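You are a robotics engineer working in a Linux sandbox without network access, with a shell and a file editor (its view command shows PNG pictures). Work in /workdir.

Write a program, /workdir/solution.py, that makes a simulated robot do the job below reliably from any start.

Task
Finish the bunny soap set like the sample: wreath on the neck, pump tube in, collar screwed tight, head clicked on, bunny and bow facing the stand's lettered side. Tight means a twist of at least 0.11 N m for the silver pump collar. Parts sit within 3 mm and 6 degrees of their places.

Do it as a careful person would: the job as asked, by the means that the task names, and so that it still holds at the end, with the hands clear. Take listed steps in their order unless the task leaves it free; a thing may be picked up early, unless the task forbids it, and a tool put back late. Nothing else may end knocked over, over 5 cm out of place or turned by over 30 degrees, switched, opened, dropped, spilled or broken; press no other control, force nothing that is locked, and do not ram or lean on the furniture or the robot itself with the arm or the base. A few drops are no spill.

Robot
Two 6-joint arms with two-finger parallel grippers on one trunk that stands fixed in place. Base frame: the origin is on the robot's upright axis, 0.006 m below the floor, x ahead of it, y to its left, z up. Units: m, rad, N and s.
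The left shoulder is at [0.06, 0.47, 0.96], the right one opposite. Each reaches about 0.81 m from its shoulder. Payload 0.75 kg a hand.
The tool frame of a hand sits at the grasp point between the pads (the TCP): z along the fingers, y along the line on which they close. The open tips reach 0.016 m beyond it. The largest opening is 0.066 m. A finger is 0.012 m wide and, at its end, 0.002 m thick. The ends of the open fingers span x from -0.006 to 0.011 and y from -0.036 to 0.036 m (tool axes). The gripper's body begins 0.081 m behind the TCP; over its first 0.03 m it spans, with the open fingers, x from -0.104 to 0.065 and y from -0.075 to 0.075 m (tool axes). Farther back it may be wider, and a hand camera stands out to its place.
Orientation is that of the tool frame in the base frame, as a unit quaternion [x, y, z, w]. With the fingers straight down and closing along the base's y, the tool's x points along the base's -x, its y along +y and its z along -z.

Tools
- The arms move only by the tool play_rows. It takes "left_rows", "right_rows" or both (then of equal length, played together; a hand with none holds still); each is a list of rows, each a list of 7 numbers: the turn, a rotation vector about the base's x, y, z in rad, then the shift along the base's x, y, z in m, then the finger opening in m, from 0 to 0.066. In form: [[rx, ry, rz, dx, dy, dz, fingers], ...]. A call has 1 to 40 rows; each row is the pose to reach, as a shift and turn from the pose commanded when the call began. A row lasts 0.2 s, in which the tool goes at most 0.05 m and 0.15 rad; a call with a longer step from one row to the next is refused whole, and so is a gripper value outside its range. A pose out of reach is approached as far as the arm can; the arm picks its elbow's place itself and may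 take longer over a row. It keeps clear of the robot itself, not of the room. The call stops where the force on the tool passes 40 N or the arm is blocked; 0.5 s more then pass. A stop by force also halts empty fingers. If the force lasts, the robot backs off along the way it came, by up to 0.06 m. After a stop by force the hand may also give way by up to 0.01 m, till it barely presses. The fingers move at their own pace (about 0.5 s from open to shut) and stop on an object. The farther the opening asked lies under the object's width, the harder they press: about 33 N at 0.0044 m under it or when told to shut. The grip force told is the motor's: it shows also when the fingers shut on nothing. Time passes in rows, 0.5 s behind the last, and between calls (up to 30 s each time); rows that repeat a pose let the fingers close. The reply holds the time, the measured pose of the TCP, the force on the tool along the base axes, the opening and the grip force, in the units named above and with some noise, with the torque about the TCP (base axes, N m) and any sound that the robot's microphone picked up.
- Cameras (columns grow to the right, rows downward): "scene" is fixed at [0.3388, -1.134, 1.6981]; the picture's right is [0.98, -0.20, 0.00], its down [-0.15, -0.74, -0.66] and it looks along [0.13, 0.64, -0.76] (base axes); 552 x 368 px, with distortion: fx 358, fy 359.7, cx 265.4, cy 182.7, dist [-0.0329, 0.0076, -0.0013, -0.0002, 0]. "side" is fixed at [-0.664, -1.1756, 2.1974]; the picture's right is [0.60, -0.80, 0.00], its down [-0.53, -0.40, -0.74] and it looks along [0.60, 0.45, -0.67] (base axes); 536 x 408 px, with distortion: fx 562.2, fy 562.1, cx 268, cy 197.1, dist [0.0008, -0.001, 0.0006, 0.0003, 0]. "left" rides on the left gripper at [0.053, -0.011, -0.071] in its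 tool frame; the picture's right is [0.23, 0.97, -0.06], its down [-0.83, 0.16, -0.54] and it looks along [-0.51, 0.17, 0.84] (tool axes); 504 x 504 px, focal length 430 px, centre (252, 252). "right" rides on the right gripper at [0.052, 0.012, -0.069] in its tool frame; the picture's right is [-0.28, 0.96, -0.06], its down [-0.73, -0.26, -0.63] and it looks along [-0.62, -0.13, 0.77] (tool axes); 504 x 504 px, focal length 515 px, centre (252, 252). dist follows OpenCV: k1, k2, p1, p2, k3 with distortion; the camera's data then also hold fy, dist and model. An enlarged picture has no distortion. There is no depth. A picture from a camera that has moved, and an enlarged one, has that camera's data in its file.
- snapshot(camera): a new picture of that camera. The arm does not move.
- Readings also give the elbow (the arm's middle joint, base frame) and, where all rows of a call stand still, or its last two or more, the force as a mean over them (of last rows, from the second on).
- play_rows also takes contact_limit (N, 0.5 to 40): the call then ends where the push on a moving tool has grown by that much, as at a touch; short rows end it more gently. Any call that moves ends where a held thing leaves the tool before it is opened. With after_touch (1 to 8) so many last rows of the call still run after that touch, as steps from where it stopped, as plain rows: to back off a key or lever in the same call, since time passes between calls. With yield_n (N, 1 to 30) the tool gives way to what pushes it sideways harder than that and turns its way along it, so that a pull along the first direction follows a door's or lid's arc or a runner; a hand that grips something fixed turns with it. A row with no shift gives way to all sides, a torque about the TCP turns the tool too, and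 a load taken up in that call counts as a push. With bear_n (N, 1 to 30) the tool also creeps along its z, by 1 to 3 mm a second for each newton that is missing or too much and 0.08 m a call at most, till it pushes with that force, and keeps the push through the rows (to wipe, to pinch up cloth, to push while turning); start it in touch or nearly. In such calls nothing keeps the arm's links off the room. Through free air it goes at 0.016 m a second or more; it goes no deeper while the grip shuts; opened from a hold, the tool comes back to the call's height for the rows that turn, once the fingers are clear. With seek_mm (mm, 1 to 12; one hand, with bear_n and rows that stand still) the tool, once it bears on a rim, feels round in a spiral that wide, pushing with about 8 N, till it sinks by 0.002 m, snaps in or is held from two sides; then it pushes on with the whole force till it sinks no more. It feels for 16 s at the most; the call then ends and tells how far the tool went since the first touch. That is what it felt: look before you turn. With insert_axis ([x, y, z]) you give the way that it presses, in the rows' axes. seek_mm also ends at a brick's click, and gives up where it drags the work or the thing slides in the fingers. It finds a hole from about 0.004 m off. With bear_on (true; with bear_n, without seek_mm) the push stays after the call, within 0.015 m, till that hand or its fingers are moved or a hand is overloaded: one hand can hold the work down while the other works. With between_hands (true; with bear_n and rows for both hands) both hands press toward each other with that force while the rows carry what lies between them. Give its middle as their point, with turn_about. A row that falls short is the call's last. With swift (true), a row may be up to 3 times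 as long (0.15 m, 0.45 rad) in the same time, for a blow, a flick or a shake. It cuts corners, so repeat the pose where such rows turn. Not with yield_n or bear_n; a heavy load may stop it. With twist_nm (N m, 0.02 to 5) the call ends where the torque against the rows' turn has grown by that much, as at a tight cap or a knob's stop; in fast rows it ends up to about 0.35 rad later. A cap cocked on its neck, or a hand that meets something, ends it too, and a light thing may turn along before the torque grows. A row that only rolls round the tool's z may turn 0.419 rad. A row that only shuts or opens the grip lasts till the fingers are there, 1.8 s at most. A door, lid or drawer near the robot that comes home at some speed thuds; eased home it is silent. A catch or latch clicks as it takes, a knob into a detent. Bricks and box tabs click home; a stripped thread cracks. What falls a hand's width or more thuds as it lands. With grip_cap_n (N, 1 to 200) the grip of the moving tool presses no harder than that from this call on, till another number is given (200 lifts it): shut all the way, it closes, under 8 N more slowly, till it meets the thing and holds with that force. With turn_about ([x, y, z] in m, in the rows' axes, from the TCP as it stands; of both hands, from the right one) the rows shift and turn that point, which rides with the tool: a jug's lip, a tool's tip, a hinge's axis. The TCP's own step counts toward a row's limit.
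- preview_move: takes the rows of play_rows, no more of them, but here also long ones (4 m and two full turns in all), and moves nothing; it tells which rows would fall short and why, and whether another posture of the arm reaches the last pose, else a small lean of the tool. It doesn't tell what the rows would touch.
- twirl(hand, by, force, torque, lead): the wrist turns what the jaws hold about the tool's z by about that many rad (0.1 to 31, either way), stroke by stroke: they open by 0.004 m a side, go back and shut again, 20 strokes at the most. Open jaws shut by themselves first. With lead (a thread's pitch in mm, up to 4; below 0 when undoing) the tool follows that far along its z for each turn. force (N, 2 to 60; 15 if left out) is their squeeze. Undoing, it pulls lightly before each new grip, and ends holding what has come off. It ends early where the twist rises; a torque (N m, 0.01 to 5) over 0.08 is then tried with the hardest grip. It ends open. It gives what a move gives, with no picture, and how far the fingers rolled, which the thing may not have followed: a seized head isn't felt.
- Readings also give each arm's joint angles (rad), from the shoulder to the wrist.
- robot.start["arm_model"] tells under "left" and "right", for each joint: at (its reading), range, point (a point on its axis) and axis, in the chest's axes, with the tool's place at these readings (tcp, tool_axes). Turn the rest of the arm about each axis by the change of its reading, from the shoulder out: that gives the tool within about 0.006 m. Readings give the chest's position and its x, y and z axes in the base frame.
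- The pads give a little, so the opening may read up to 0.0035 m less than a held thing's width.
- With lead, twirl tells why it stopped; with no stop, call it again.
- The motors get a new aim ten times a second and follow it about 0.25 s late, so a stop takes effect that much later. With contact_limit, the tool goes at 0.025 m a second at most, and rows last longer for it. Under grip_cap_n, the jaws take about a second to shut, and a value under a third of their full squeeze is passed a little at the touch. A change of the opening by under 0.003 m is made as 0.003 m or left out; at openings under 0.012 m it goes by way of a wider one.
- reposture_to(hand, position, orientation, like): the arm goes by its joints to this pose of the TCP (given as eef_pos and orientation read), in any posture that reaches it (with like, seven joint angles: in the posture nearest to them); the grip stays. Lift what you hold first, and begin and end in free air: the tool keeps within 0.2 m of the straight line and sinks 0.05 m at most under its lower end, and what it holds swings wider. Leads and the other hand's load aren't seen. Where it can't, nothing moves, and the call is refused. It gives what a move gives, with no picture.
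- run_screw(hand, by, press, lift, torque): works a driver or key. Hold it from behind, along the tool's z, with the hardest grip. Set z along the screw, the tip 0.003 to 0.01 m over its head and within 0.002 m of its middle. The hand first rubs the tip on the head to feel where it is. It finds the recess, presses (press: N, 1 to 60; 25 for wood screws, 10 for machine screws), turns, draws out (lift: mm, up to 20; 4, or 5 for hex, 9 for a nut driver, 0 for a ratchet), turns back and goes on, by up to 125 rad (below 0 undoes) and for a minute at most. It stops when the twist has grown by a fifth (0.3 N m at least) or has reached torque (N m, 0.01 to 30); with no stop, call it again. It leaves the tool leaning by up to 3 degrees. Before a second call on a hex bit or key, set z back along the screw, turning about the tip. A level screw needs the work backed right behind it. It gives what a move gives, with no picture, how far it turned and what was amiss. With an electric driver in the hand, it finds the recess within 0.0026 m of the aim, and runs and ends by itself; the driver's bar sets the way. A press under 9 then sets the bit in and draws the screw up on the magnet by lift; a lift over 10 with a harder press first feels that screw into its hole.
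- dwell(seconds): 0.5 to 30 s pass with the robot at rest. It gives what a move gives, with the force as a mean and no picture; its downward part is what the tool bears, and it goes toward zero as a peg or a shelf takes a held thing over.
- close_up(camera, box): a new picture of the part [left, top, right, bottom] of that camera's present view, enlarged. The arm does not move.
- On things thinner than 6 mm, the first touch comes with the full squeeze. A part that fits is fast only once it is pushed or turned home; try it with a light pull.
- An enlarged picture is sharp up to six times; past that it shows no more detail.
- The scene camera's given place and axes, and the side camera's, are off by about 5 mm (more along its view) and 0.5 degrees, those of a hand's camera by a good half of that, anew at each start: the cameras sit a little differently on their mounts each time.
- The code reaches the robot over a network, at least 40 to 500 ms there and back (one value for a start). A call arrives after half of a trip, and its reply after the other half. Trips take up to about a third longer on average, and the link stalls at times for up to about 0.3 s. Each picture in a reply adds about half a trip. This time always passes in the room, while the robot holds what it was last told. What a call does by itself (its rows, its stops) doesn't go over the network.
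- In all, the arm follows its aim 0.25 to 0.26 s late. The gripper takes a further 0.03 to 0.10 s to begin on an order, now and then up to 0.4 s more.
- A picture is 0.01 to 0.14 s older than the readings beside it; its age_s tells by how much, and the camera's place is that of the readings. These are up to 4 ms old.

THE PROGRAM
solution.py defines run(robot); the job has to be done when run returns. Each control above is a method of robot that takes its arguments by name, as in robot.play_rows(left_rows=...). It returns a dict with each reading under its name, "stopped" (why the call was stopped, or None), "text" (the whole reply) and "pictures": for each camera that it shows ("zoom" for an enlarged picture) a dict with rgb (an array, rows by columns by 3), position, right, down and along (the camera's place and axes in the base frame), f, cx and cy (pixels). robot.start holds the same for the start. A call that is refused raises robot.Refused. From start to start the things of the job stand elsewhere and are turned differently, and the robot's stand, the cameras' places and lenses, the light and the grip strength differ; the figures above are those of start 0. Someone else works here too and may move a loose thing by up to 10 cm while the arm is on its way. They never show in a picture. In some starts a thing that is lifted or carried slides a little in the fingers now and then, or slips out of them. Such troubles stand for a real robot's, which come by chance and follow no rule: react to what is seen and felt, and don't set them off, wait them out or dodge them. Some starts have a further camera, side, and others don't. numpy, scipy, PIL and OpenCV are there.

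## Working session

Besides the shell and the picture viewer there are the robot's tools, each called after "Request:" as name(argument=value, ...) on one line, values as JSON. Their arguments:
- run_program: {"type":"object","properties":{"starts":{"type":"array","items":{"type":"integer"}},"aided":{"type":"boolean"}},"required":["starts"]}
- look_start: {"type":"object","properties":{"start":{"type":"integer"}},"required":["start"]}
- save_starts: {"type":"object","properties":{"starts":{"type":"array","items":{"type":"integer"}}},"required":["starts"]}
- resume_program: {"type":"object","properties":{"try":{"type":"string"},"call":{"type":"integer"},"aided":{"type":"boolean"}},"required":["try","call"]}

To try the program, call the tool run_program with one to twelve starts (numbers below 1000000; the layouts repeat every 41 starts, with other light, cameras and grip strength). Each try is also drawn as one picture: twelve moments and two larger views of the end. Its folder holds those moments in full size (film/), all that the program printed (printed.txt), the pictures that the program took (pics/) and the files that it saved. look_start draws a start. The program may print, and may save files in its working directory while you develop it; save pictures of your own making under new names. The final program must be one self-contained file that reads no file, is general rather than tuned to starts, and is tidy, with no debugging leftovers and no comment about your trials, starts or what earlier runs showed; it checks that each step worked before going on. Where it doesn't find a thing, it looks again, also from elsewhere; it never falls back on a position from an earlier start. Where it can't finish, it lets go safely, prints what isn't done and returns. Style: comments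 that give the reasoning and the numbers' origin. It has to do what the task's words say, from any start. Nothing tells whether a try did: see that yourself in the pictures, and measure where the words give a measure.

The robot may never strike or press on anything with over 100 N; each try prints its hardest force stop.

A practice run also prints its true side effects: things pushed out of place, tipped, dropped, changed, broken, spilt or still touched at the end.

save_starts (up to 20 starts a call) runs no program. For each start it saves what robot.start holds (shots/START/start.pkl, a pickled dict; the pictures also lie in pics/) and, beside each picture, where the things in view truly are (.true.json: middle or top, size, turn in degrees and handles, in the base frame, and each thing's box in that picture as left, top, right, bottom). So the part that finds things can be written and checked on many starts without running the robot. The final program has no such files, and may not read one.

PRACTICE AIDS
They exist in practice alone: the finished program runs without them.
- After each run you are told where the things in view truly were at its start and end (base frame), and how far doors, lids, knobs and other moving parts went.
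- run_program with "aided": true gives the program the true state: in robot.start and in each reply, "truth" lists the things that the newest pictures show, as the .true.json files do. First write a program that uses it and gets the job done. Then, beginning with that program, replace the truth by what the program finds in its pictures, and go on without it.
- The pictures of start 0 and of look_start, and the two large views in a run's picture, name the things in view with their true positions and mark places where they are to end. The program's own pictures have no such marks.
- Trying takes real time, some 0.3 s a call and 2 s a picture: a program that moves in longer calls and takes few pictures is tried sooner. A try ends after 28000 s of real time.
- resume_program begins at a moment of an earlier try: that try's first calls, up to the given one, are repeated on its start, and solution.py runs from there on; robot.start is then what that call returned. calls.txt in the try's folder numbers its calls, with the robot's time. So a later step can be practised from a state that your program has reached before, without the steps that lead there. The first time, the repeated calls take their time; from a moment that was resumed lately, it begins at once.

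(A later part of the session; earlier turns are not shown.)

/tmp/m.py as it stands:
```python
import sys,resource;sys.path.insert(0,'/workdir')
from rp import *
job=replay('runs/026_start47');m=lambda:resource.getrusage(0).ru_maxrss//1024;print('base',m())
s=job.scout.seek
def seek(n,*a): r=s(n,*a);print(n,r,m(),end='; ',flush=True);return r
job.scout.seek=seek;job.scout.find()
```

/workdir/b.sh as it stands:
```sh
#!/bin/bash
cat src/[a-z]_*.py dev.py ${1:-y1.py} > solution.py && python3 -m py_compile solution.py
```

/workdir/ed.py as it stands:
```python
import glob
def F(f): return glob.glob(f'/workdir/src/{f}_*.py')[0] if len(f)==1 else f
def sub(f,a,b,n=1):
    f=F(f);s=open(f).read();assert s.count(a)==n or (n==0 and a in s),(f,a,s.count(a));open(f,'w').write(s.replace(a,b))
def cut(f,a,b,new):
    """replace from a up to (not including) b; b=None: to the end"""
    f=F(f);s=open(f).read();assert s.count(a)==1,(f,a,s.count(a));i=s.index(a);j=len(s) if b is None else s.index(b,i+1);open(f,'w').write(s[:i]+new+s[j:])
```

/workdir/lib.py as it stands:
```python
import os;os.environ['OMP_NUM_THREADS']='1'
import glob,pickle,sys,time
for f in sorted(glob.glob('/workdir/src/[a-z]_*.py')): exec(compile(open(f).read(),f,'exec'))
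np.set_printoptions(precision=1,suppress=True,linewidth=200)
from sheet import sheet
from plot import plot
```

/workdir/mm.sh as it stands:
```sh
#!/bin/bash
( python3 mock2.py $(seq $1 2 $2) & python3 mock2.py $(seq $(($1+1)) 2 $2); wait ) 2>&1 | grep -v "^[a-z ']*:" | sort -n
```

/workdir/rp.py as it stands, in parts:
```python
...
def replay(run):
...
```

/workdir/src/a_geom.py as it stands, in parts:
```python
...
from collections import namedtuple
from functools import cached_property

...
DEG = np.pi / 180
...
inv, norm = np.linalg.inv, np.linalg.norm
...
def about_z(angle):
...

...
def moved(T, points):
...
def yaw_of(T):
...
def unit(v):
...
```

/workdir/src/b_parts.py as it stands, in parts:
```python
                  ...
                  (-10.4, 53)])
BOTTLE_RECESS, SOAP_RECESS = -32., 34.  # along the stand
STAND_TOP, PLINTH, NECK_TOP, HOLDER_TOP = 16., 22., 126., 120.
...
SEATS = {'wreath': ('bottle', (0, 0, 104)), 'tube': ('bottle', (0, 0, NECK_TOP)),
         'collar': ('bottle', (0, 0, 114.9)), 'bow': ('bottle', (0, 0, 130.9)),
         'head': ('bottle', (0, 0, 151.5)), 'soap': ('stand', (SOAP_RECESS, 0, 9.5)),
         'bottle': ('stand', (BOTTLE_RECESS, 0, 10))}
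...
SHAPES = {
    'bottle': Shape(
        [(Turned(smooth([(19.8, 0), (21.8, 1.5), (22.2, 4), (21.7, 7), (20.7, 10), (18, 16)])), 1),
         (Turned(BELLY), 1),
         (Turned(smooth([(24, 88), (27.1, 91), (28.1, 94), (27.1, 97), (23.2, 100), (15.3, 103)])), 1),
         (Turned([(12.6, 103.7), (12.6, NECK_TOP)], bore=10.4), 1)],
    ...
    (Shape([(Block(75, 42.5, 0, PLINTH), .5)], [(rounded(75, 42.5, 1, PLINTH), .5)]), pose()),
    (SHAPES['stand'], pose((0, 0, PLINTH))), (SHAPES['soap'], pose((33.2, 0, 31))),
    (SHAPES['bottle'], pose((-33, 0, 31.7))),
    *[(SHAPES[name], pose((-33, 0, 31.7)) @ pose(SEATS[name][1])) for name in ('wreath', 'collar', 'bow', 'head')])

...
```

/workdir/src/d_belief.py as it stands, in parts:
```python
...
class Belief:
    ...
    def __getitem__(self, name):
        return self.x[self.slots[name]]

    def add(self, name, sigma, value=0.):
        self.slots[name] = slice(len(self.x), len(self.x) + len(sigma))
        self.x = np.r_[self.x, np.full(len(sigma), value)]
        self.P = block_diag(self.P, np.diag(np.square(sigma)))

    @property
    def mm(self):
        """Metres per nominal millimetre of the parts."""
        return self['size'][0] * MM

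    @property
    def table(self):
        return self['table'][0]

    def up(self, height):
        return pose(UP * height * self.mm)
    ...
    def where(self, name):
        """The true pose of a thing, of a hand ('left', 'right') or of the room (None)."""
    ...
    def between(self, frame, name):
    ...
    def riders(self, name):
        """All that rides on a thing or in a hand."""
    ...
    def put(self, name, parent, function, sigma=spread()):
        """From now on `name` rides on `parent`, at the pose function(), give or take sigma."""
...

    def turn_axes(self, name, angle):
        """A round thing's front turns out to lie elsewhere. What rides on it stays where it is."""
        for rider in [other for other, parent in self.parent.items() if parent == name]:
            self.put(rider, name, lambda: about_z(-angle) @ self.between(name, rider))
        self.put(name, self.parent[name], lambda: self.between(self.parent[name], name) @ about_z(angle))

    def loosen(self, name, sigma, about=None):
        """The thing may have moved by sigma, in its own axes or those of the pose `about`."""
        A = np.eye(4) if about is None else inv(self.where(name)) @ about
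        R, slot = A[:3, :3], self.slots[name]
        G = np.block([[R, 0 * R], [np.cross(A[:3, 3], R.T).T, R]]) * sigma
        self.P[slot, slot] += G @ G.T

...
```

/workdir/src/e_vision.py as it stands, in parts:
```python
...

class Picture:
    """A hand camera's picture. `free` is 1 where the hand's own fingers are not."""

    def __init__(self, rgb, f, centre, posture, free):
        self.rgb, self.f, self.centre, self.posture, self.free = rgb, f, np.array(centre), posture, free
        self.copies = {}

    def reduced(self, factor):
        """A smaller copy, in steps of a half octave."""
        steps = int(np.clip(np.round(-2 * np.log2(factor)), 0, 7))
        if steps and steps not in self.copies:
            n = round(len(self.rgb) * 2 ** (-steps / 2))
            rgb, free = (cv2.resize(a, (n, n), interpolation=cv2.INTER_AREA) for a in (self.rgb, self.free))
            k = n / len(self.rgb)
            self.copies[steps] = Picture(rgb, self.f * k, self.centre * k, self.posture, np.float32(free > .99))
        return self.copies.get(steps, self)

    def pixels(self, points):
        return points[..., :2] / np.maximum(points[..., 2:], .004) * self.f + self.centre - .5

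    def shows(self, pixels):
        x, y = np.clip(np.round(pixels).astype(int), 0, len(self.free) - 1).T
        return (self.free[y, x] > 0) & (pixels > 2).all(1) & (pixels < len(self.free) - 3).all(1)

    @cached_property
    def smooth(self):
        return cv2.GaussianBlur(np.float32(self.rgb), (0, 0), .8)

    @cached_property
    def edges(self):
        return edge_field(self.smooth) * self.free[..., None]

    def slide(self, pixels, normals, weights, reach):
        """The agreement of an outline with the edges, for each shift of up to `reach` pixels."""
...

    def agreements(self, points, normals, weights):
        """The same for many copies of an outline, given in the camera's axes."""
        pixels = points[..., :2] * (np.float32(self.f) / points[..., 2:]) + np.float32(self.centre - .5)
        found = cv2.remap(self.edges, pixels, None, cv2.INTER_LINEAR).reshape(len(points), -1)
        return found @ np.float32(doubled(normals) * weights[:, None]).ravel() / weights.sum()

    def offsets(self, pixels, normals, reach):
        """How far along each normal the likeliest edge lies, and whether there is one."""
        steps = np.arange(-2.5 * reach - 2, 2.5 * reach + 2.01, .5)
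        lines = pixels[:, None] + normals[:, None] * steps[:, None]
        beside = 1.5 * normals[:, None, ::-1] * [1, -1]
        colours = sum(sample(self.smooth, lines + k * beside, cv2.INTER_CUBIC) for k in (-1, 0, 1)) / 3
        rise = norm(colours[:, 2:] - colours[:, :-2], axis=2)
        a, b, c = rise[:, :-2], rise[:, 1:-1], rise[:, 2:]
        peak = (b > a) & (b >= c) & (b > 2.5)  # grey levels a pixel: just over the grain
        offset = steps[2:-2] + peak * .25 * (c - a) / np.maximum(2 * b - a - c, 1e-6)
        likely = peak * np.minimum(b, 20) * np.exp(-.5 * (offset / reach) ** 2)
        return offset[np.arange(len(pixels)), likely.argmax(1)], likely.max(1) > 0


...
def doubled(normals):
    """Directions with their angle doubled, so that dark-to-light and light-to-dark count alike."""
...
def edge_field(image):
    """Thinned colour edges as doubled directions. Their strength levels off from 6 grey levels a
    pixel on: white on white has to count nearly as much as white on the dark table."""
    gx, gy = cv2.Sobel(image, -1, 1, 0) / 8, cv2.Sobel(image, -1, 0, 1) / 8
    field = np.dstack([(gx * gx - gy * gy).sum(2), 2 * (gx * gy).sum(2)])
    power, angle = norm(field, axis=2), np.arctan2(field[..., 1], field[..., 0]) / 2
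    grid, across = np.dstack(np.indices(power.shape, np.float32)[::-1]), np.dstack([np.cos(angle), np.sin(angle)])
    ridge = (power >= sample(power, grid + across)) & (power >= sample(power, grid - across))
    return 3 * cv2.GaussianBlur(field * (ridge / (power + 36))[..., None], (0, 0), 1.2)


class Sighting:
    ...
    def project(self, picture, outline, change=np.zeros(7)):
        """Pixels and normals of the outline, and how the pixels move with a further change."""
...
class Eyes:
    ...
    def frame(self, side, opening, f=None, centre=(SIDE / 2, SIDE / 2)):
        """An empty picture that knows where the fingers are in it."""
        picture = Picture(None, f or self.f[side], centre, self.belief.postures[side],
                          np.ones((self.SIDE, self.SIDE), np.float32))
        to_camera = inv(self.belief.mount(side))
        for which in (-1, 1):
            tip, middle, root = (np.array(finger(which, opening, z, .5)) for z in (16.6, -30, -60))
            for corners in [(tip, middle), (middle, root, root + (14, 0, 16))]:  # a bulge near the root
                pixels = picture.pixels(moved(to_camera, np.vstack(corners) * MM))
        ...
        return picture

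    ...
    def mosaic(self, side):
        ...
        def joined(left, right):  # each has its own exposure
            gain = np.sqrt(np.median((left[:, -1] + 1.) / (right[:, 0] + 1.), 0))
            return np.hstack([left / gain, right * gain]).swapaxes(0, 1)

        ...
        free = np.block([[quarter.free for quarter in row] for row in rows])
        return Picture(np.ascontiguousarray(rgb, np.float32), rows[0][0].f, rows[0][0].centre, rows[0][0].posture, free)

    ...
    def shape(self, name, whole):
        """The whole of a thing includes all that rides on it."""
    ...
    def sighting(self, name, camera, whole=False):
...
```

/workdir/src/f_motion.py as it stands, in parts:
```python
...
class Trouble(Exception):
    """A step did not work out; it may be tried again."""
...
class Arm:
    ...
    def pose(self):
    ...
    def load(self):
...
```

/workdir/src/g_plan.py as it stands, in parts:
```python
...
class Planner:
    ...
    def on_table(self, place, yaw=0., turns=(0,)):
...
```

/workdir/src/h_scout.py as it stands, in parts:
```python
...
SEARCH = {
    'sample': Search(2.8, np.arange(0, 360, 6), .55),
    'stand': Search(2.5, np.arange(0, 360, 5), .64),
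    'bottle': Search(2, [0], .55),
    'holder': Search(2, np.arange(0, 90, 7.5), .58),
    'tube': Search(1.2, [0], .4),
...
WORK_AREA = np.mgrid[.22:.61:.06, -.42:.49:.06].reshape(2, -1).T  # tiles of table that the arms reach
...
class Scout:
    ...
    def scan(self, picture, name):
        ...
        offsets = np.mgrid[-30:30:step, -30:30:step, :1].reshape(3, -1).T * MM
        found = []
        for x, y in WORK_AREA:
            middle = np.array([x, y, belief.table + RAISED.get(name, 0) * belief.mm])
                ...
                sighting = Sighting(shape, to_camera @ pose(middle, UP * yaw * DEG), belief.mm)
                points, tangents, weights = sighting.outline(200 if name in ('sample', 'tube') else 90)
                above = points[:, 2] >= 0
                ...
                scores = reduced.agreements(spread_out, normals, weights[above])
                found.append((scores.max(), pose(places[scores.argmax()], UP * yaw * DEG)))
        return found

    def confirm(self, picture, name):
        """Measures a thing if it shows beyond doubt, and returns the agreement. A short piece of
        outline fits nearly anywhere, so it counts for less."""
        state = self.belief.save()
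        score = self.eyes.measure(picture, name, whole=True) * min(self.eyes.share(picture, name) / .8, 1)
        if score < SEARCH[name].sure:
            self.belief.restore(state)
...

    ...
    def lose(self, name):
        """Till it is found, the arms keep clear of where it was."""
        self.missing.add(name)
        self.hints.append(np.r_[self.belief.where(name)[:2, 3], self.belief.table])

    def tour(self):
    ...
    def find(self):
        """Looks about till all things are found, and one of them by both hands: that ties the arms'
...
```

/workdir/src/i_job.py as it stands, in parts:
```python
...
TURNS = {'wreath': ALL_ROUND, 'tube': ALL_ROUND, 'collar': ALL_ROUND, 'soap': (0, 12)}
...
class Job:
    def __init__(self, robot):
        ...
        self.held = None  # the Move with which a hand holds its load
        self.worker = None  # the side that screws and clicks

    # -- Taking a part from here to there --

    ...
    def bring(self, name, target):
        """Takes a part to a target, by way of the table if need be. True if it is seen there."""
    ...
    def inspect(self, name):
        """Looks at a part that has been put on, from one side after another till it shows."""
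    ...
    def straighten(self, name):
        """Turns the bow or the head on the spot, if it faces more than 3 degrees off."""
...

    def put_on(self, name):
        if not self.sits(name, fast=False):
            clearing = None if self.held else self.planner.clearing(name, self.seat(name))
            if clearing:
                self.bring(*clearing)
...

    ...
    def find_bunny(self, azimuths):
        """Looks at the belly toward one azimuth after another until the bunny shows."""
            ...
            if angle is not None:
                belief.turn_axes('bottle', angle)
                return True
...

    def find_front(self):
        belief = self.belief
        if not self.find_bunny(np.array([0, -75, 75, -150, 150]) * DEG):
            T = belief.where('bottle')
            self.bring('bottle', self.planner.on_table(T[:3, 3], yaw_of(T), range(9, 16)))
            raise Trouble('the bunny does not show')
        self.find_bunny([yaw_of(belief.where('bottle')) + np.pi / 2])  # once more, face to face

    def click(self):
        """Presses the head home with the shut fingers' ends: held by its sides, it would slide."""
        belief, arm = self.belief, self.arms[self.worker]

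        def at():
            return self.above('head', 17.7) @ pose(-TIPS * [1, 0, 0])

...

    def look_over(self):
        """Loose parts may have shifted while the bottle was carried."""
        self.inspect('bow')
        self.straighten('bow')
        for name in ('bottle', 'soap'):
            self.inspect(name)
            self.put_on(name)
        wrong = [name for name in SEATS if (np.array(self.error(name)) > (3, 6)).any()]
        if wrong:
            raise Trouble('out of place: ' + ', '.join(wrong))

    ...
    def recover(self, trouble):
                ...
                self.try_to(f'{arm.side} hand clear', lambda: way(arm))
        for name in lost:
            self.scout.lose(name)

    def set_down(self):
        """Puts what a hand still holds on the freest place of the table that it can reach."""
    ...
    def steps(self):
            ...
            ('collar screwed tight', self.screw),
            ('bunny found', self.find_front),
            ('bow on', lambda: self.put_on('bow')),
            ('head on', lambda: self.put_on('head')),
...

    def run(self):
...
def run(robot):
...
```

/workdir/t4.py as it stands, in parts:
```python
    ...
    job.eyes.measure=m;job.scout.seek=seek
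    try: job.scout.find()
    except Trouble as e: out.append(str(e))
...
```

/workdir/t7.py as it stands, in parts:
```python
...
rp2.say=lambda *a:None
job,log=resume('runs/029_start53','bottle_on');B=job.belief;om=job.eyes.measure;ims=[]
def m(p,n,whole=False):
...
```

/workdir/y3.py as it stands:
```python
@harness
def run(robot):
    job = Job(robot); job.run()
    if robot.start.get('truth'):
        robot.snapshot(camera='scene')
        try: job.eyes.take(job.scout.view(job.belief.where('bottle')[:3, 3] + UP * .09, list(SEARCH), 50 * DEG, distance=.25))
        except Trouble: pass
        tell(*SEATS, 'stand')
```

View /workdir/v/a.jpg

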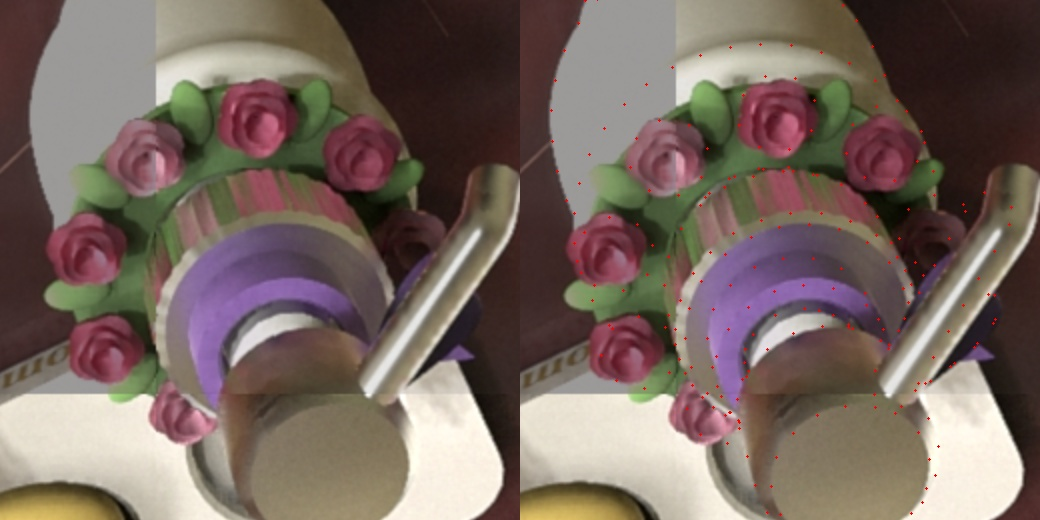

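```bash
cd /workdir && python3 - <<'E'
from ed import *
sub('h',"""        outline fits nearly anywhere, so it counts for less.\"\"\"
""","""        outline fits nearly anywhere, so it counts for less. With each part that rides on the thing,
        the whole lines up a little less well, and has fewer look-alikes.\"\"\"
""")
sub('h',"if score < SEARCH[name].sure:","if score < SEARCH[name].sure - .03 * len(self.belief.riders(name)):")
sub('h',"""        self.hints.append(np.r_[self.belief.where(name)[:2, 3], self.belief.table])
""","""        self.hints.append(moved(self.belief.where(name), self.eyes.shape(name, whole=True).middle * self.belief.mm))
""")
cut('d',"    def turn_axes(","    def loosen(",'''    def turn_axes(self, name, angle, staying):
        """A round thing's front turns out to lie elsewhere. Some of its riders stay as they were seen."""
        for rider in [other for other in staying if self.parent[other] == name]:
            self.put(rider, name, lambda: about_z(-angle) @ self.between(name, rider))
        self.put(name, self.parent[name], lambda: self.between(self.parent[name], name) @ about_z(angle))

''')
sub('i',"belief.turn_axes('bottle', angle)","belief.turn_axes('bottle', angle, staying=('wreath', 'tube', 'collar'))")
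cut('i',"    def find_front(","    def click(",'''    def find_front(self):
        belief = self.belief
        if self.front_known:
            return
        if not self.find_bunny(np.array([0, -75, 75, -150, 150]) * DEG):
            if not self.held and belief.parent['bow'] is None:
                T = belief.where('bottle')
                self.bring('bottle', self.planner.on_table(T[:3, 3], yaw_of(T), range(9, 16)))  # about face
            raise Trouble('the bunny does not show')
        self.find_bunny([yaw_of(belief.where('bottle')) + np.pi / 2])  # once more, face to face
        self.front_known = True

''')
sub('i',"""        self.worker = None  # the side that screws and clicks
""","""        self.worker = None  # the side that screws and clicks
        self.front_known = False  # the bottle's outline doesn't tell where the bunny is
""")
sub('i',"""    def put_on(self, name):
""","""    def put_on(self, name):
        if name not in TURNS:
            self.find_front()
""")
sub('i',"""            ('bunny found', self.find_front),
""","")
sub('i',"""        for name in lost:
            self.scout.lose(name)
""","""        for name in lost:
            self.scout.lose(name)
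        self.front_known &= 'bottle' not in lost
""")
sub('i',"""        self.inspect('bow')
        self.straighten('bow')
        for name in ('bottle', 'soap'):
            self.inspect(name)
            self.put_on(name)
""","""        for name in ('bottle', 'soap'):
            self.inspect(name)
            self.put_on(name)
        self.inspect('bow')
        self.straighten('bow')
""")
E
OMP_NUM_THREADS=1 timeout 550 python3 t7.py 2>&1 | tail -3; OMP_NUM_THREADS=1 python3 /tmp/m.py
```

```text
    if DEV['n']>=len(log) or (log[DEV['n']][0]=='play_rows')!=(name=='play_rows'): raise End(DEV['n'])
                                                                                   ^^^^^^^^^^^^^^^^^^^
rp2.End: 474
base 138
sample True 407; stand True 408; bottle True 471; holder True 471; tube True 487; wreath True 495; soap True 495; bow True 495; collar True 495; head True 495; 
```

```bash
cd /workdir && python3 - <<'E'
from ed import *
sub('a',"from functools import cached_property","from functools import lru_cache")
cut('e',"class Picture:","    def pixels(",'''class Picture:
    """A hand camera's picture. `free` is 1 where the hand's own fingers are not. What is derived
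    from it is large, and kept only for the pictures used last."""

    def __init__(self, rgb, f, centre, posture, free):
        self.rgb, self.f, self.centre, self.posture, self.free = rgb, f, np.array(centre), posture, free

    def reduced(self, factor):
        """A smaller copy, in steps of a half octave."""
        steps = np.clip(np.round(-2 * np.log2(factor)), 0, 7)
        return self.resized(round(len(self.rgb) * 2 ** (-steps / 2))) if steps else self

    @lru_cache(6)
    def resized(self, side):
        rgb, free = (cv2.resize(a, (side, side), interpolation=cv2.INTER_AREA) for a in (self.rgb, self.free * 255))
        k = side / len(self.rgb)
        return Picture(rgb, self.f * k, self.centre * k, self.posture, free // 253)

''')
sub('e',"    @cached_property\n","    @property\n    @lru_cache(5)\n",2)
sub('e',"np.ones((self.SIDE, self.SIDE), np.float32)","np.ones((self.SIDE, self.SIDE), np.uint8)")
sub('e',"gain = np.sqrt(np.median((left[:, -1] + 1.) / (right[:, 0] + 1.), 0))","gain = np.float32(np.median((left[:, -1] + 1.) / (right[:, 0] + 1.), 0) ** .5)")
sub('e',"return Picture(np.ascontiguousarray(rgb, np.float32), rows[0][0].f, rows[0][0].centre, rows[0][0].posture, free)",
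"first = rows[0][0]\n        return Picture(np.ascontiguousarray(rgb + .5, np.uint16), first.f, first.centre, first.posture, free)")
cut('e',"    gx, gy = cv2.Sobel","    power, angle",'''    field = np.zeros((*image.shape[:2], 2), np.float32)
    for colour in np.moveaxis(image, 2, 0):
        gx, gy = cv2.Sobel(colour, -1, 1, 0, scale=1 / 8), cv2.Sobel(colour, -1, 0, 1, scale=1 / 8)
        field += np.dstack([gx * gx - gy * gy, 2 * gx * gy])
''')
sub('t7.py',"B=job.belief;","job.front_known=True;B=job.belief;")
E
time OMP_NUM_THREADS=1 python3 /tmp/m.py;  OMP_NUM_THREADS=1 timeout 550 python3 t7.py 2>&1 | tail -3; python3 -c "
import numpy,cv2,scipy.interpolate,scipy.spatial,resource;print(resource.getrusage(0).ru_maxrss//1024)"
```

```text
base 138
sample True 282; stand True 303; bottle True 305; holder True 305; tube True 323; wreath True 339; soap True 339; bow True 350; collar True 350; head True 358; bottle on the stand: stopped in row 5 (left hand): the held thing left the tool; the commanded pose is now the measured one
499 0.52 share 1.00 [429.  131.1] 105; 499 0.53 share 1.00 [429. 131.] 97; 499 0.54 share 1.00 [428.9 131.2] 101; 499 0.53 share 1.00 [428.9 131.3] 107; 499 0.52 share 1.00 [429. 131.] 97; 499 0.54 share 1.00 [428.9 131.2] 101; 
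True [428.9 131.2 763.2] 100.82450562260178 258
91
real	4m45.072s
user	4m36.435s
sys	0m9.568s
```

```bash
cd /workdir && tail -qn1 runs/029_start5[3-7]/dev.txt; cat > /tmp/p.py <<'E'
import sys,resource;sys.path.insert(0,'/workdir')
from rp import *
import cProfile,pstats
job=replay('runs/026_start47')
cProfile.run('job.scout.find()','/tmp/prof')
pstats.Stats('/tmp/prof').sort_stats('cumtime').print_stats(32)
E
OMP_NUM_THREADS=1 python3 /tmp/p.py | tail -36 | cut -c1-130
```

```text
839 wall 3187.6655764579773 cpu 471.179874894 MB 3374
539 wall 2794.253544807434 cpu 385.25447618 MB 649
603 wall 3099.418009519577 cpu 446.040196813 MB 758
175 > release (left bottle)
145 . l [337.9  13.3 804.5] F -5 8 1 T -0.03 o 38.9 0  

   ncalls  tottime  percall  cumtime  percall filename:lineno(function)
        1    0.000    0.000  337.485  337.485 {built-in method builtins.exec}
        1    0.000    0.000  337.485  337.485 <string>:1(<module>)
        1    0.000    0.000  337.485  337.485 /workdir/src/h_scout.py:163(find)
       10    0.000    0.000  336.587   33.659 <string>:82(_s)
       10    0.021    0.002  336.583   33.658 /workdir/src/h_scout.py:127(seek)
       40   49.344    1.234  282.615    7.065 /workdir/src/h_scout.py:61(scan)
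    54474    1.039    0.000  137.529    0.003 /workdir/src/e_vision.py:109(outline)
    52582   59.254    0.001   84.471    0.002 /workdir/src/e_vision.py:59(agreements)
    54474   25.422    0.000   78.566    0.001 /workdir/src/a_geom.py:184(outline)
    55659   20.462    0.000   53.475    0.001 /workdir/src/a_geom.py:210(hides)
      229    0.003    0.000   49.627    0.217 /workdir/src/h_scout.py:93(confirm)
      233    0.013    0.000   48.765    0.209 /workdir/src/e_vision.py:271(learn)
      229    0.002    0.000   48.734    0.213 /workdir/src/e_vision.py:288(measure)
      189    0.002    0.000   47.674    0.252 /workdir/src/h_scout.py:120(trial)
      233    0.016    0.000   43.996    0.189 /workdir/src/e_vision.py:174(match)
      207    0.168    0.001   30.823    0.149 /workdir/src/e_vision.py:133(guesses)
     4062    0.292    0.000   28.041    0.007 /workdir/src/e_vision.py:42(slide)
    65242   24.245    0.000   24.245    0.000 {remap}
394369/287765    0.392    0.000   14.999    0.000 /workdir/src/a_geom.py:157(holds)
  2604399   12.538    0.000   12.538    0.000 {method 'reduce' of 'numpy.ufunc' objects}
    62225    3.086    0.000   12.332    0.000 /workdir/src/e_vision.py:121(project)
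    62232    0.336    0.000   12.129    0.000 {built-in method builtins.sum}
      617    0.180    0.000   12.119    0.020 /workdir/src/e_vision.py:155(refine)
   345984   10.493    0.000   10.493    0.000 {convexHull}
      432    0.142    0.000    8.882    0.021 /workdir/src/d_belief.py:111(slope)
   267023    3.755    0.000    8.651    0.000 /workdir/src/a_geom.py:123(holds)
    10707    0.890    0.000    8.106    0.001 /workdir/src/e_vision.py:49(<genexpr>)
```

```bash
cd /workdir && python3 - <<'E'
from ed import *
cut('e',"    def agreements(","    def offsets(",'''    def agreements(self, points, shifts, normals, weights):
        """The same for many shifted copies of an outline, given in the camera's axes."""
        x, y, z = (np.add.outer(a, b, dtype=np.float32) for a, b in zip(shifts.T, points.T))
        k, (cx, cy) = np.float32(self.f) / z, np.float32(self.centre - .5)
        found = cv2.remap(self.edges, x * k + cx, y * k + cy, cv2.INTER_LINEAR).reshape(len(shifts), -1)
        return found @ np.float32(doubled(normals) * weights[:, None]).ravel() / weights.sum()

''')
cut('h',"                points, tangents, weights = sighting.outline(200","                found.append(",'''                aspect = tuple(np.round(unit(inv(sighting.T)[:3, 3]) * 6))  # the same rim shows within 10 degrees
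                if aspect not in outlines:
                    outline = sighting.outline(200 if name in ('sample', 'tube') else 90)
                    outlines[aspect] = [column[outline[0][:, 2] >= 0] for column in outline]
                points, _, weights = outlines[aspect]
                scores = reduced.agreements(moved(sighting.T, points * belief.mm), (places - middle) @ to_camera[:3, :3].T,
                                            sighting.project(reduced, outlines[aspect])[1], weights)
''')
sub('h',"""        found = []
        for x, y in WORK_AREA:""","""        found, outlines = [], {}
        for x, y in WORK_AREA:""")
E
cat t4.sh t4.py | head -50
```

```text
rm -f /tmp/bad*.pkl; echo ${@:-41 42 43 44 45 46 47 48 49 52} | xargs -n1 -P2 python3 t4.py
python3 -c "
import glob,pickle;from sheet import sheet
b=sum([pickle.load(open(f,'rb')) for f in sorted(glob.glob('/tmp/bad*.pkl'))],[]);print(len(b));b and sheet(b[:32],'v/a.jpg',8)"
from rp import *
for run in sys.argv[1:]:
    job=replay(f'runs/026_start{run}');B=job.belief;t0=time.time();sc=[];bad=[];out=[]
    om,os_,omatch=job.eyes.measure,job.scout.seek,Sighting.match;last={}
    def mt(s,p,C):
        r=omatch(s,p,C)
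        if r: last['px']=s.project(p,s.outline(120,r[1]),r[1])[0]
        return r
    Sighting.match=mt
    osh=job.eyes.share
    def m(p,n,*a): last['r']=om(p,n,*a);return last['r']
    def sh(p,n):
        v=osh(p,n)
        if last['r']: sc.append((last['r']*min(v/.8,1),B.where(n),p,last['px']))
        return v
    job.eyes.share=sh
    def seek(n,*a):
        sc.clear();ok=os_(n,*a);O=true_poses(job.robot.start['truth'],B)[n];good=lambda T:norm((T-O)[:2,3])<.045
        a=max([s[0] for s in sc if good(s[1])],default=0);F=sorted([s for s in sc if not good(s[1])],key=lambda s:-s[0]);b=F[0][0] if F else 0
        out.append(f'{job.st["n"]}{n[:3]} {a:.2f}/{b:.2f}'.replace('0.','.'))
        for r,T,p,px in F[:1]:
            if r>.4:
                c=px.mean(0);h=np.ptp(px,axis=0).max()*.8+5;k=100/h;im=np.uint8(np.clip(cv2.warpAffine(p.rgb[:,:,::-1],np.array([[k,0,100-k*c[0]],[0,k,100-k*c[1]]]),(200,200)),0,255))
                for q in px: cv2.circle(im,np.int32((q-c)*k+100),1,(0,255,0))
                cv2.putText(im,f'{run} {n} {r:.2f}',(3,14),0,.5,(0,255,255));bad.append(im)
        return ok
    job.eyes.measure=m;job.scout.seek=seek
    try: job.scout.find()
    except Trouble as e: out.append(str(e))
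    O=true_poses(job.robot.start['truth'],B);per=dict(sample=360,stand=360,holder=90,soap=180,bow=360,head=360)
    print(run,f'{time.time()-t0:.0f}s',*out,'\n   err',*[f'{n[:3]} {norm((B.where(n)-O[n])[:2,3])*1e3:.0f}'+(f'/{wrap((yaw_of(B.where(n))-yaw_of(O[n]))/DEG,per[n]):.0f}' if n in per else '') for n in SEARCH],f's {B.mm*1e3:.3f} t {B.table:.4f}',flush=True)
    pickle.dump(bad,open(f'/tmp/bad{run}.pkl','wb'))
```

```bash
cd /workdir && sed -i "s/def m(p,n,\*a): last\['r'\]=om(p,n,\*a)/def m(p,n,*a,**k): last['r']=om(p,n,*a,**k)/" t4.py && time sh t4.sh 41 42 43 44 45 46
```

```text
41 94s 4sam .64/.31 4sta .87/.10 4bot .77/.00 4hol .75/.39 4tub .62/.00 4wre .77/.00 4soa .88/.00 4bow .85/.00 4col .74/.04 4hea .81/.38 
   err sam 7/-1 sta 9/-1 bot 10 hol 10/-1 tub 9 wre 11 soa 8/-0 bow 8/-0 col 10 hea 6/-1 s 0.936 t 0.7622
42 94s 4sam .66/.00 4sta .83/.48 4bot .70/.00 4hol .74/.00 4tub .54/.00 4wre .77/.00 4soa .83/.36 4bow .83/.00 4col .69/.00 4hea .69/.10 
   err sam 2/1 sta 3/1 bot 2 hol 3/0 tub 4 wre 2 soa 2/1 bow 2/0 col 2 hea 2/-0 s 0.999 t 0.7639
43 107s 4sam .67/.41 4sta .90/.00 4bot .59/.00 4hol .79/.00 4tub .66/.00 4wre .78/.00 4soa .87/.39 4bow .82/.00 4col .74/.10 4hea .75/.20 
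   err sam 2/0 sta 1/0 bot 0 hol 1/1 tub 0 wre 1 soa 2/-0 bow 2/1 col 2 hea 1/2 s 1.048 t 0.7597
44 118s 4sam .59/.39 4sta .96/.15 4bot .79/.00 4hol .82/.45 4tub .74/.00 4wre .77/.00 4soa .89/.42 4bow .81/.13 4col .77/.05 4hea .77/.35 
   err sam 3/-0 sta 3/-0 bot 3 hol 4/0 tub 4 wre 3 soa 3/0 bow 4/0 col 3 hea 3/1 s 0.930 t 0.7609
45 114s 4sam .65/.39 4sta .78/.00 4bot .74/.10 4hol .80/.21 4tub .46/.00 4wre .73/.00 4soa .83/.24 4bow .81/.20 4col .78/.36 4hea .70/.50 
   err sam 7/-0 sta 7/-0 bot 3 hol 5/-1 tub 4 wre 2 soa 4/0 bow 4/-0 col 3 hea 3/-1 s 1.040 t 0.7629
46 105s 4sam .66/.00 4sta .88/.00 4bot .79/.00 4hol .74/.00 4tub .69/.00 4wre .78/.00 4soa .89/.38 4bow .80/.00 4col .84/.12 4hea .82/.38 
   err sam 5/0 sta 5/0 bot 3 hol 4/0 tub 3 wre 4 soa 3/1 bow 4/0 col 4 hea 5/-0 s 1.074 t 0.7668
5
real	5m19.207s
user	9m10.214s
sys	0m31.123s
```

```bash
cd /workdir && time sh t4.sh 47 48 49 52
```

```text
48 117s 4sam .71/.00 4sta .84/.00 4bot .84/.00 4hol .74/.07 4tub .48/.00 4wre .81/.00 4soa .80/.43 4bow .83/.00 4col .81/.38 4hea .85/.25 
   err sam 3/-0 sta 5/-1 bot 4 hol 5/-0 tub 4 wre 5 soa 4/-0 bow 4/0 col 5 hea 4/0 s 1.015 t 0.7655
47 119s 4sam .71/.55 4sta .82/.00 4bot .70/.09 4hol .71/.12 4tub .64/.00 4wre .76/.00 4soa .87/.35 4bow .78/.00 4col .75/.32 4hea .73/.54 
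   err sam 7/-1 sta 9/-0 bot 9 hol 9/-1 tub 10 wre 8 soa 7/0 bow 7/-0 col 8 hea 7/-0 s 1.009 t 0.7590
52 107s 4sam .68/.00 4sta .71/.00 4bot .77/.09 4hol .68/.07 4tub .60/.00 4wre .73/.00 4soa .85/.22 4bow .73/.16 4col .78/.20 4hea .74/.24 
   err sam 3/0 sta 4/0 bot 2 hol 0/-1 tub 0 wre 2 soa 3/-1 bow 2/0 col 2 hea 1/-0 s 0.931 t 0.7681
49 117s 4sam .67/.00 4sta .82/.43 4bot .79/.00 4hol .78/.00 4tub .71/.00 4wre .76/.00 4soa .84/.40 4bow .82/.10 4col .74/.26 4hea .83/.46 
   err sam 6/0 sta 6/0 bot 6 hol 7/-1 tub 6 wre 6 soa 3/-1 bow 5/-0 col 5 hea 4/-1 s 0.956 t 0.7594
5
real	3m55.834s
user	6m36.633s
sys	0m24.830s
```

```bash
cd /workdir && cat > ev.py <<'E'
# ev.py runs...: true final errors (aided runs); bottle, soap against the stand; the rest against the stand too
import pickle,sys,numpy as np
w=lambda a,p=360:(a+p/2)%p-p/2
for run in sys.argv[1:]:
    try: d=pickle.load(open(run+'/log.pkl','rb'));T={}
    except Exception: continue
    for r in [d['start']]+[l[2] for l in d['log']]:
        for t in r.get('truth') or []:
            if t['name'] not in('soap dispenser bottle','paint bottle'): T[t['name'].split()[-1]]=t
    S=T['stand'];s=S['size'][0]/.1403;a=np.radians(S['yaw']);R=np.array([[np.cos(a),np.sin(a)],[-np.sin(a),np.cos(a)]]);o=[]
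    for n,(x,y,z) in dict(bottle=(-32,0,10),soap=(34,0,9.5),wreath=(-32,0,114),collar=(-32,0,124.9),bow=(-32,-3.4,140.9),head=(-17.25,0,161.5)).items():
        t=T[n];e=R@(np.array(t['centre'][:2])-S['centre'][:2])*1e3-np.array([x,y])*s;dz=(t['foot_top_z'][0]-S['foot_top_z'][0])*1e3-z*s
        o.append(f"{n[:3]} {e[0]:.1f},{e[1]:.1f},{dz:.1f}"+(f" y{w(t['yaw']-S['yaw'],180 if n=='soap' else 360):.0f}" if n not in('wreath','collar') else '')+(f" t{t['tilt']:.0f}" if t['tilt'] else ''))
    if abs(float(o[0].split()[1].split(',')[0]))<20: print(run[5:8]+run[14:],*o,sep='|')
E
python3 ev.py runs/02[789]_*; python3 - <<'E'
import pickle
d=pickle.load(open('/workdir/runs/029_start55/log.pkl','rb'))
for t in d['log'][-1][2]['truth'][:3]: print(t)
E
```

```text
02743|bot 0.2,1.3,-0.4 y1|soa 0.7,-1.1,0.1 y1|wre 0.2,1.3,0.4|col 0.2,1.3,0.0|bow 0.3,1.8,0.4 y6|hea -0.1,1.1,-0.1 y0 t1
02744|bot -1.4,0.4,-1.3 y0|soa -0.5,-0.4,-0.8 y-1|wre -1.4,0.4,-0.6|col -1.4,0.4,-0.7|bow -2.2,0.1,-0.6 y-1|hea -2.0,-0.2,-1.6 y1
02747|bot -1.4,0.8,-1.0 y0|soa -1.4,0.4,-0.5 y1|wre -1.6,-0.2,-0.8|col -1.4,0.8,-0.6|bow -2.1,0.3,-0.6 y-1|hea -2.0,0.3,-0.2 y0 t1
02748|bot -1.7,-1.0,-0.1 y1|soa -0.3,-0.0,0.4 y1|wre -0.7,-0.9,-0.4|col -1.7,-1.0,-0.4|bow -1.4,-0.5,-0.6 y-2|hea -1.6,-0.7,-0.5 y3 t1
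02749|bot -0.0,0.7,-1.6 y-1|soa -2.1,0.3,-1.1 y0|wre -0.0,0.7,-1.9|col -0.0,0.7,-1.3|bow -0.3,-0.2,-1.6 y2|hea -0.6,-1.0,-1.2 y-4 t1
02750|bot 0.6,-1.3,-1.1 y2|soa 0.1,-1.1,-0.6 y1|wre 0.4,-0.3,-0.4|col 0.6,-1.3,-0.4|bow 0.4,-1.0,-0.6 y2|hea 0.0,-0.5,-0.5 y1
02846|bot -1.0,-0.9,-1.8 y2|soa 0.2,0.4,-1.2 y0|wre -1.4,-0.0,-0.7|col -1.0,-0.9,-1.4|bow 0.5,-1.0,-0.6 y2|hea -0.3,-1.5,-0.8 y1
02852|bot -0.0,0.7,-0.4 y-2|soa -0.7,0.2,0.1 y0|wre -0.2,-0.3,-0.3|col -0.0,0.7,-0.5|bow -1.5,0.0,-0.6 y-2|hea -1.0,-0.9,-0.9 y-2 t3
02953|bot -12.1,-82.6,-9.4 y-148|soa -0.3,-1.7,0.1 y0|wre -11.2,-82.3,-9.3|col -12.1,-82.6,-9.5|bow -14.1,-77.0,-9.6 y-147|hea -37.4,-89.1,-9.9 y-147
02954|bot -0.3,0.5,-0.8 y-1|soa 0.9,-1.9,-0.3 y0|wre 0.6,-0.0,-1.1|col 0.6,-0.0,-0.9|bow 0.0,0.2,-0.6 y-2|hea 0.4,-1.1,-0.9 y-3 t2
02955|bot -1.9,1.3,-0.8 y2|soa -0.9,2.2,-0.2 y1|wre -1.9,1.3,-0.7|col -1.9,1.3,-0.4|bow -2.6,0.9,-0.6 y0|hea -2.6,1.4,0.2 y2
02958|bot 0.2,-0.8,-1.3 y2|soa 0.0,1.0,-0.8 y0|wre -0.2,-1.7,-1.0|col 1.1,-1.2,-1.2|bow 0.9,-0.9,-1.6 y2|hea -0.1,-1.4,-0.8 y1
02959|bot -0.8,0.8,-1.0 y0|soa -1.1,1.4,-0.5 y0|wre -1.3,-0.5,-0.8|col -0.8,0.8,-0.6|bow -1.1,-0.3,-0.6 y0|hea -1.2,0.1,-0.2 y-2
{'name': 'marble soap stand', 'centre': [0.418, -0.055, 0.761], 'size': [0.151, 0.082, 0.017], 'yaw': -157.0, 'tilt': 0, 'foot_top_z': [0.752, 0.769]}
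{'name': 'small bunny bottle', 'centre': [0.452, -0.042, 0.83], 'size': [0.063, 0.063, 0.136], 'yaw': -155.0, 'tilt': 0, 'foot_top_z': [0.762, 0.898]}
{'name': 'paper rose wreath', 'centre': [0.452, -0.042, 0.88], 'size': [0.064, 0.064, 0.012], 'yaw': 78.0, 'tilt': 0, 'foot_top_z': [0.874, 0.886]}
```

```bash
cd /workdir && python3 - <<'E'
from ed import *
sub('b',"BOTTLE_RECESS, SOAP_RECESS = -32., 34.","BOTTLE_RECESS, SOAP_RECESS = -32.7, 33.3")
sub('b',"pose((33.2, 0, 31))","pose((SOAP_RECESS, 0, 31))")
sub('b',"(SHAPES['bottle'], pose((-33, 0, 31.7))),\n    *[(SHAPES[name], pose((-33, 0, 31.7)) @ pose(SEATS[name][1])) for name in ('wreath', 'collar', 'bow', 'head')])",
"(SHAPES['bottle'], pose((BOTTLE_RECESS, 0, 31.7))),\n    *[(SHAPES[name], pose((BOTTLE_RECESS, 0, 31.7)) @ pose(SEATS[name][1]))\n      for name in ('wreath', 'collar', 'bow', 'head')])")
sub('ev.py',"(-32,","(-32.7,",0);sub('ev.py',"(34,","(33.3,");sub('ev.py',"-17.25","-17.95")
E
./b.sh y3.py && ./mm.sh 0 1 2>&1 | tail -3; ./b.sh y3.py
```

```text
0 269 24s wreath:l12c2.8 B bottle:l-12c0.2->T tube:l12c5.4 collar:l12c4.0 B bow:r0c0.1->T bow:l24c10.9 head:r24c2.1 soap:r24c4.2 bottle:l0c0.0->T bottle:l-36c1.6
1 238 17s wreath:l0c2.1 B tube:l0c4.9 collar:r12c0.3->T collar:l0c3.5 B bow:l0c9.4 head:l-24c1.9 soap:l24c4.1 bottle:l24c0.6
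```

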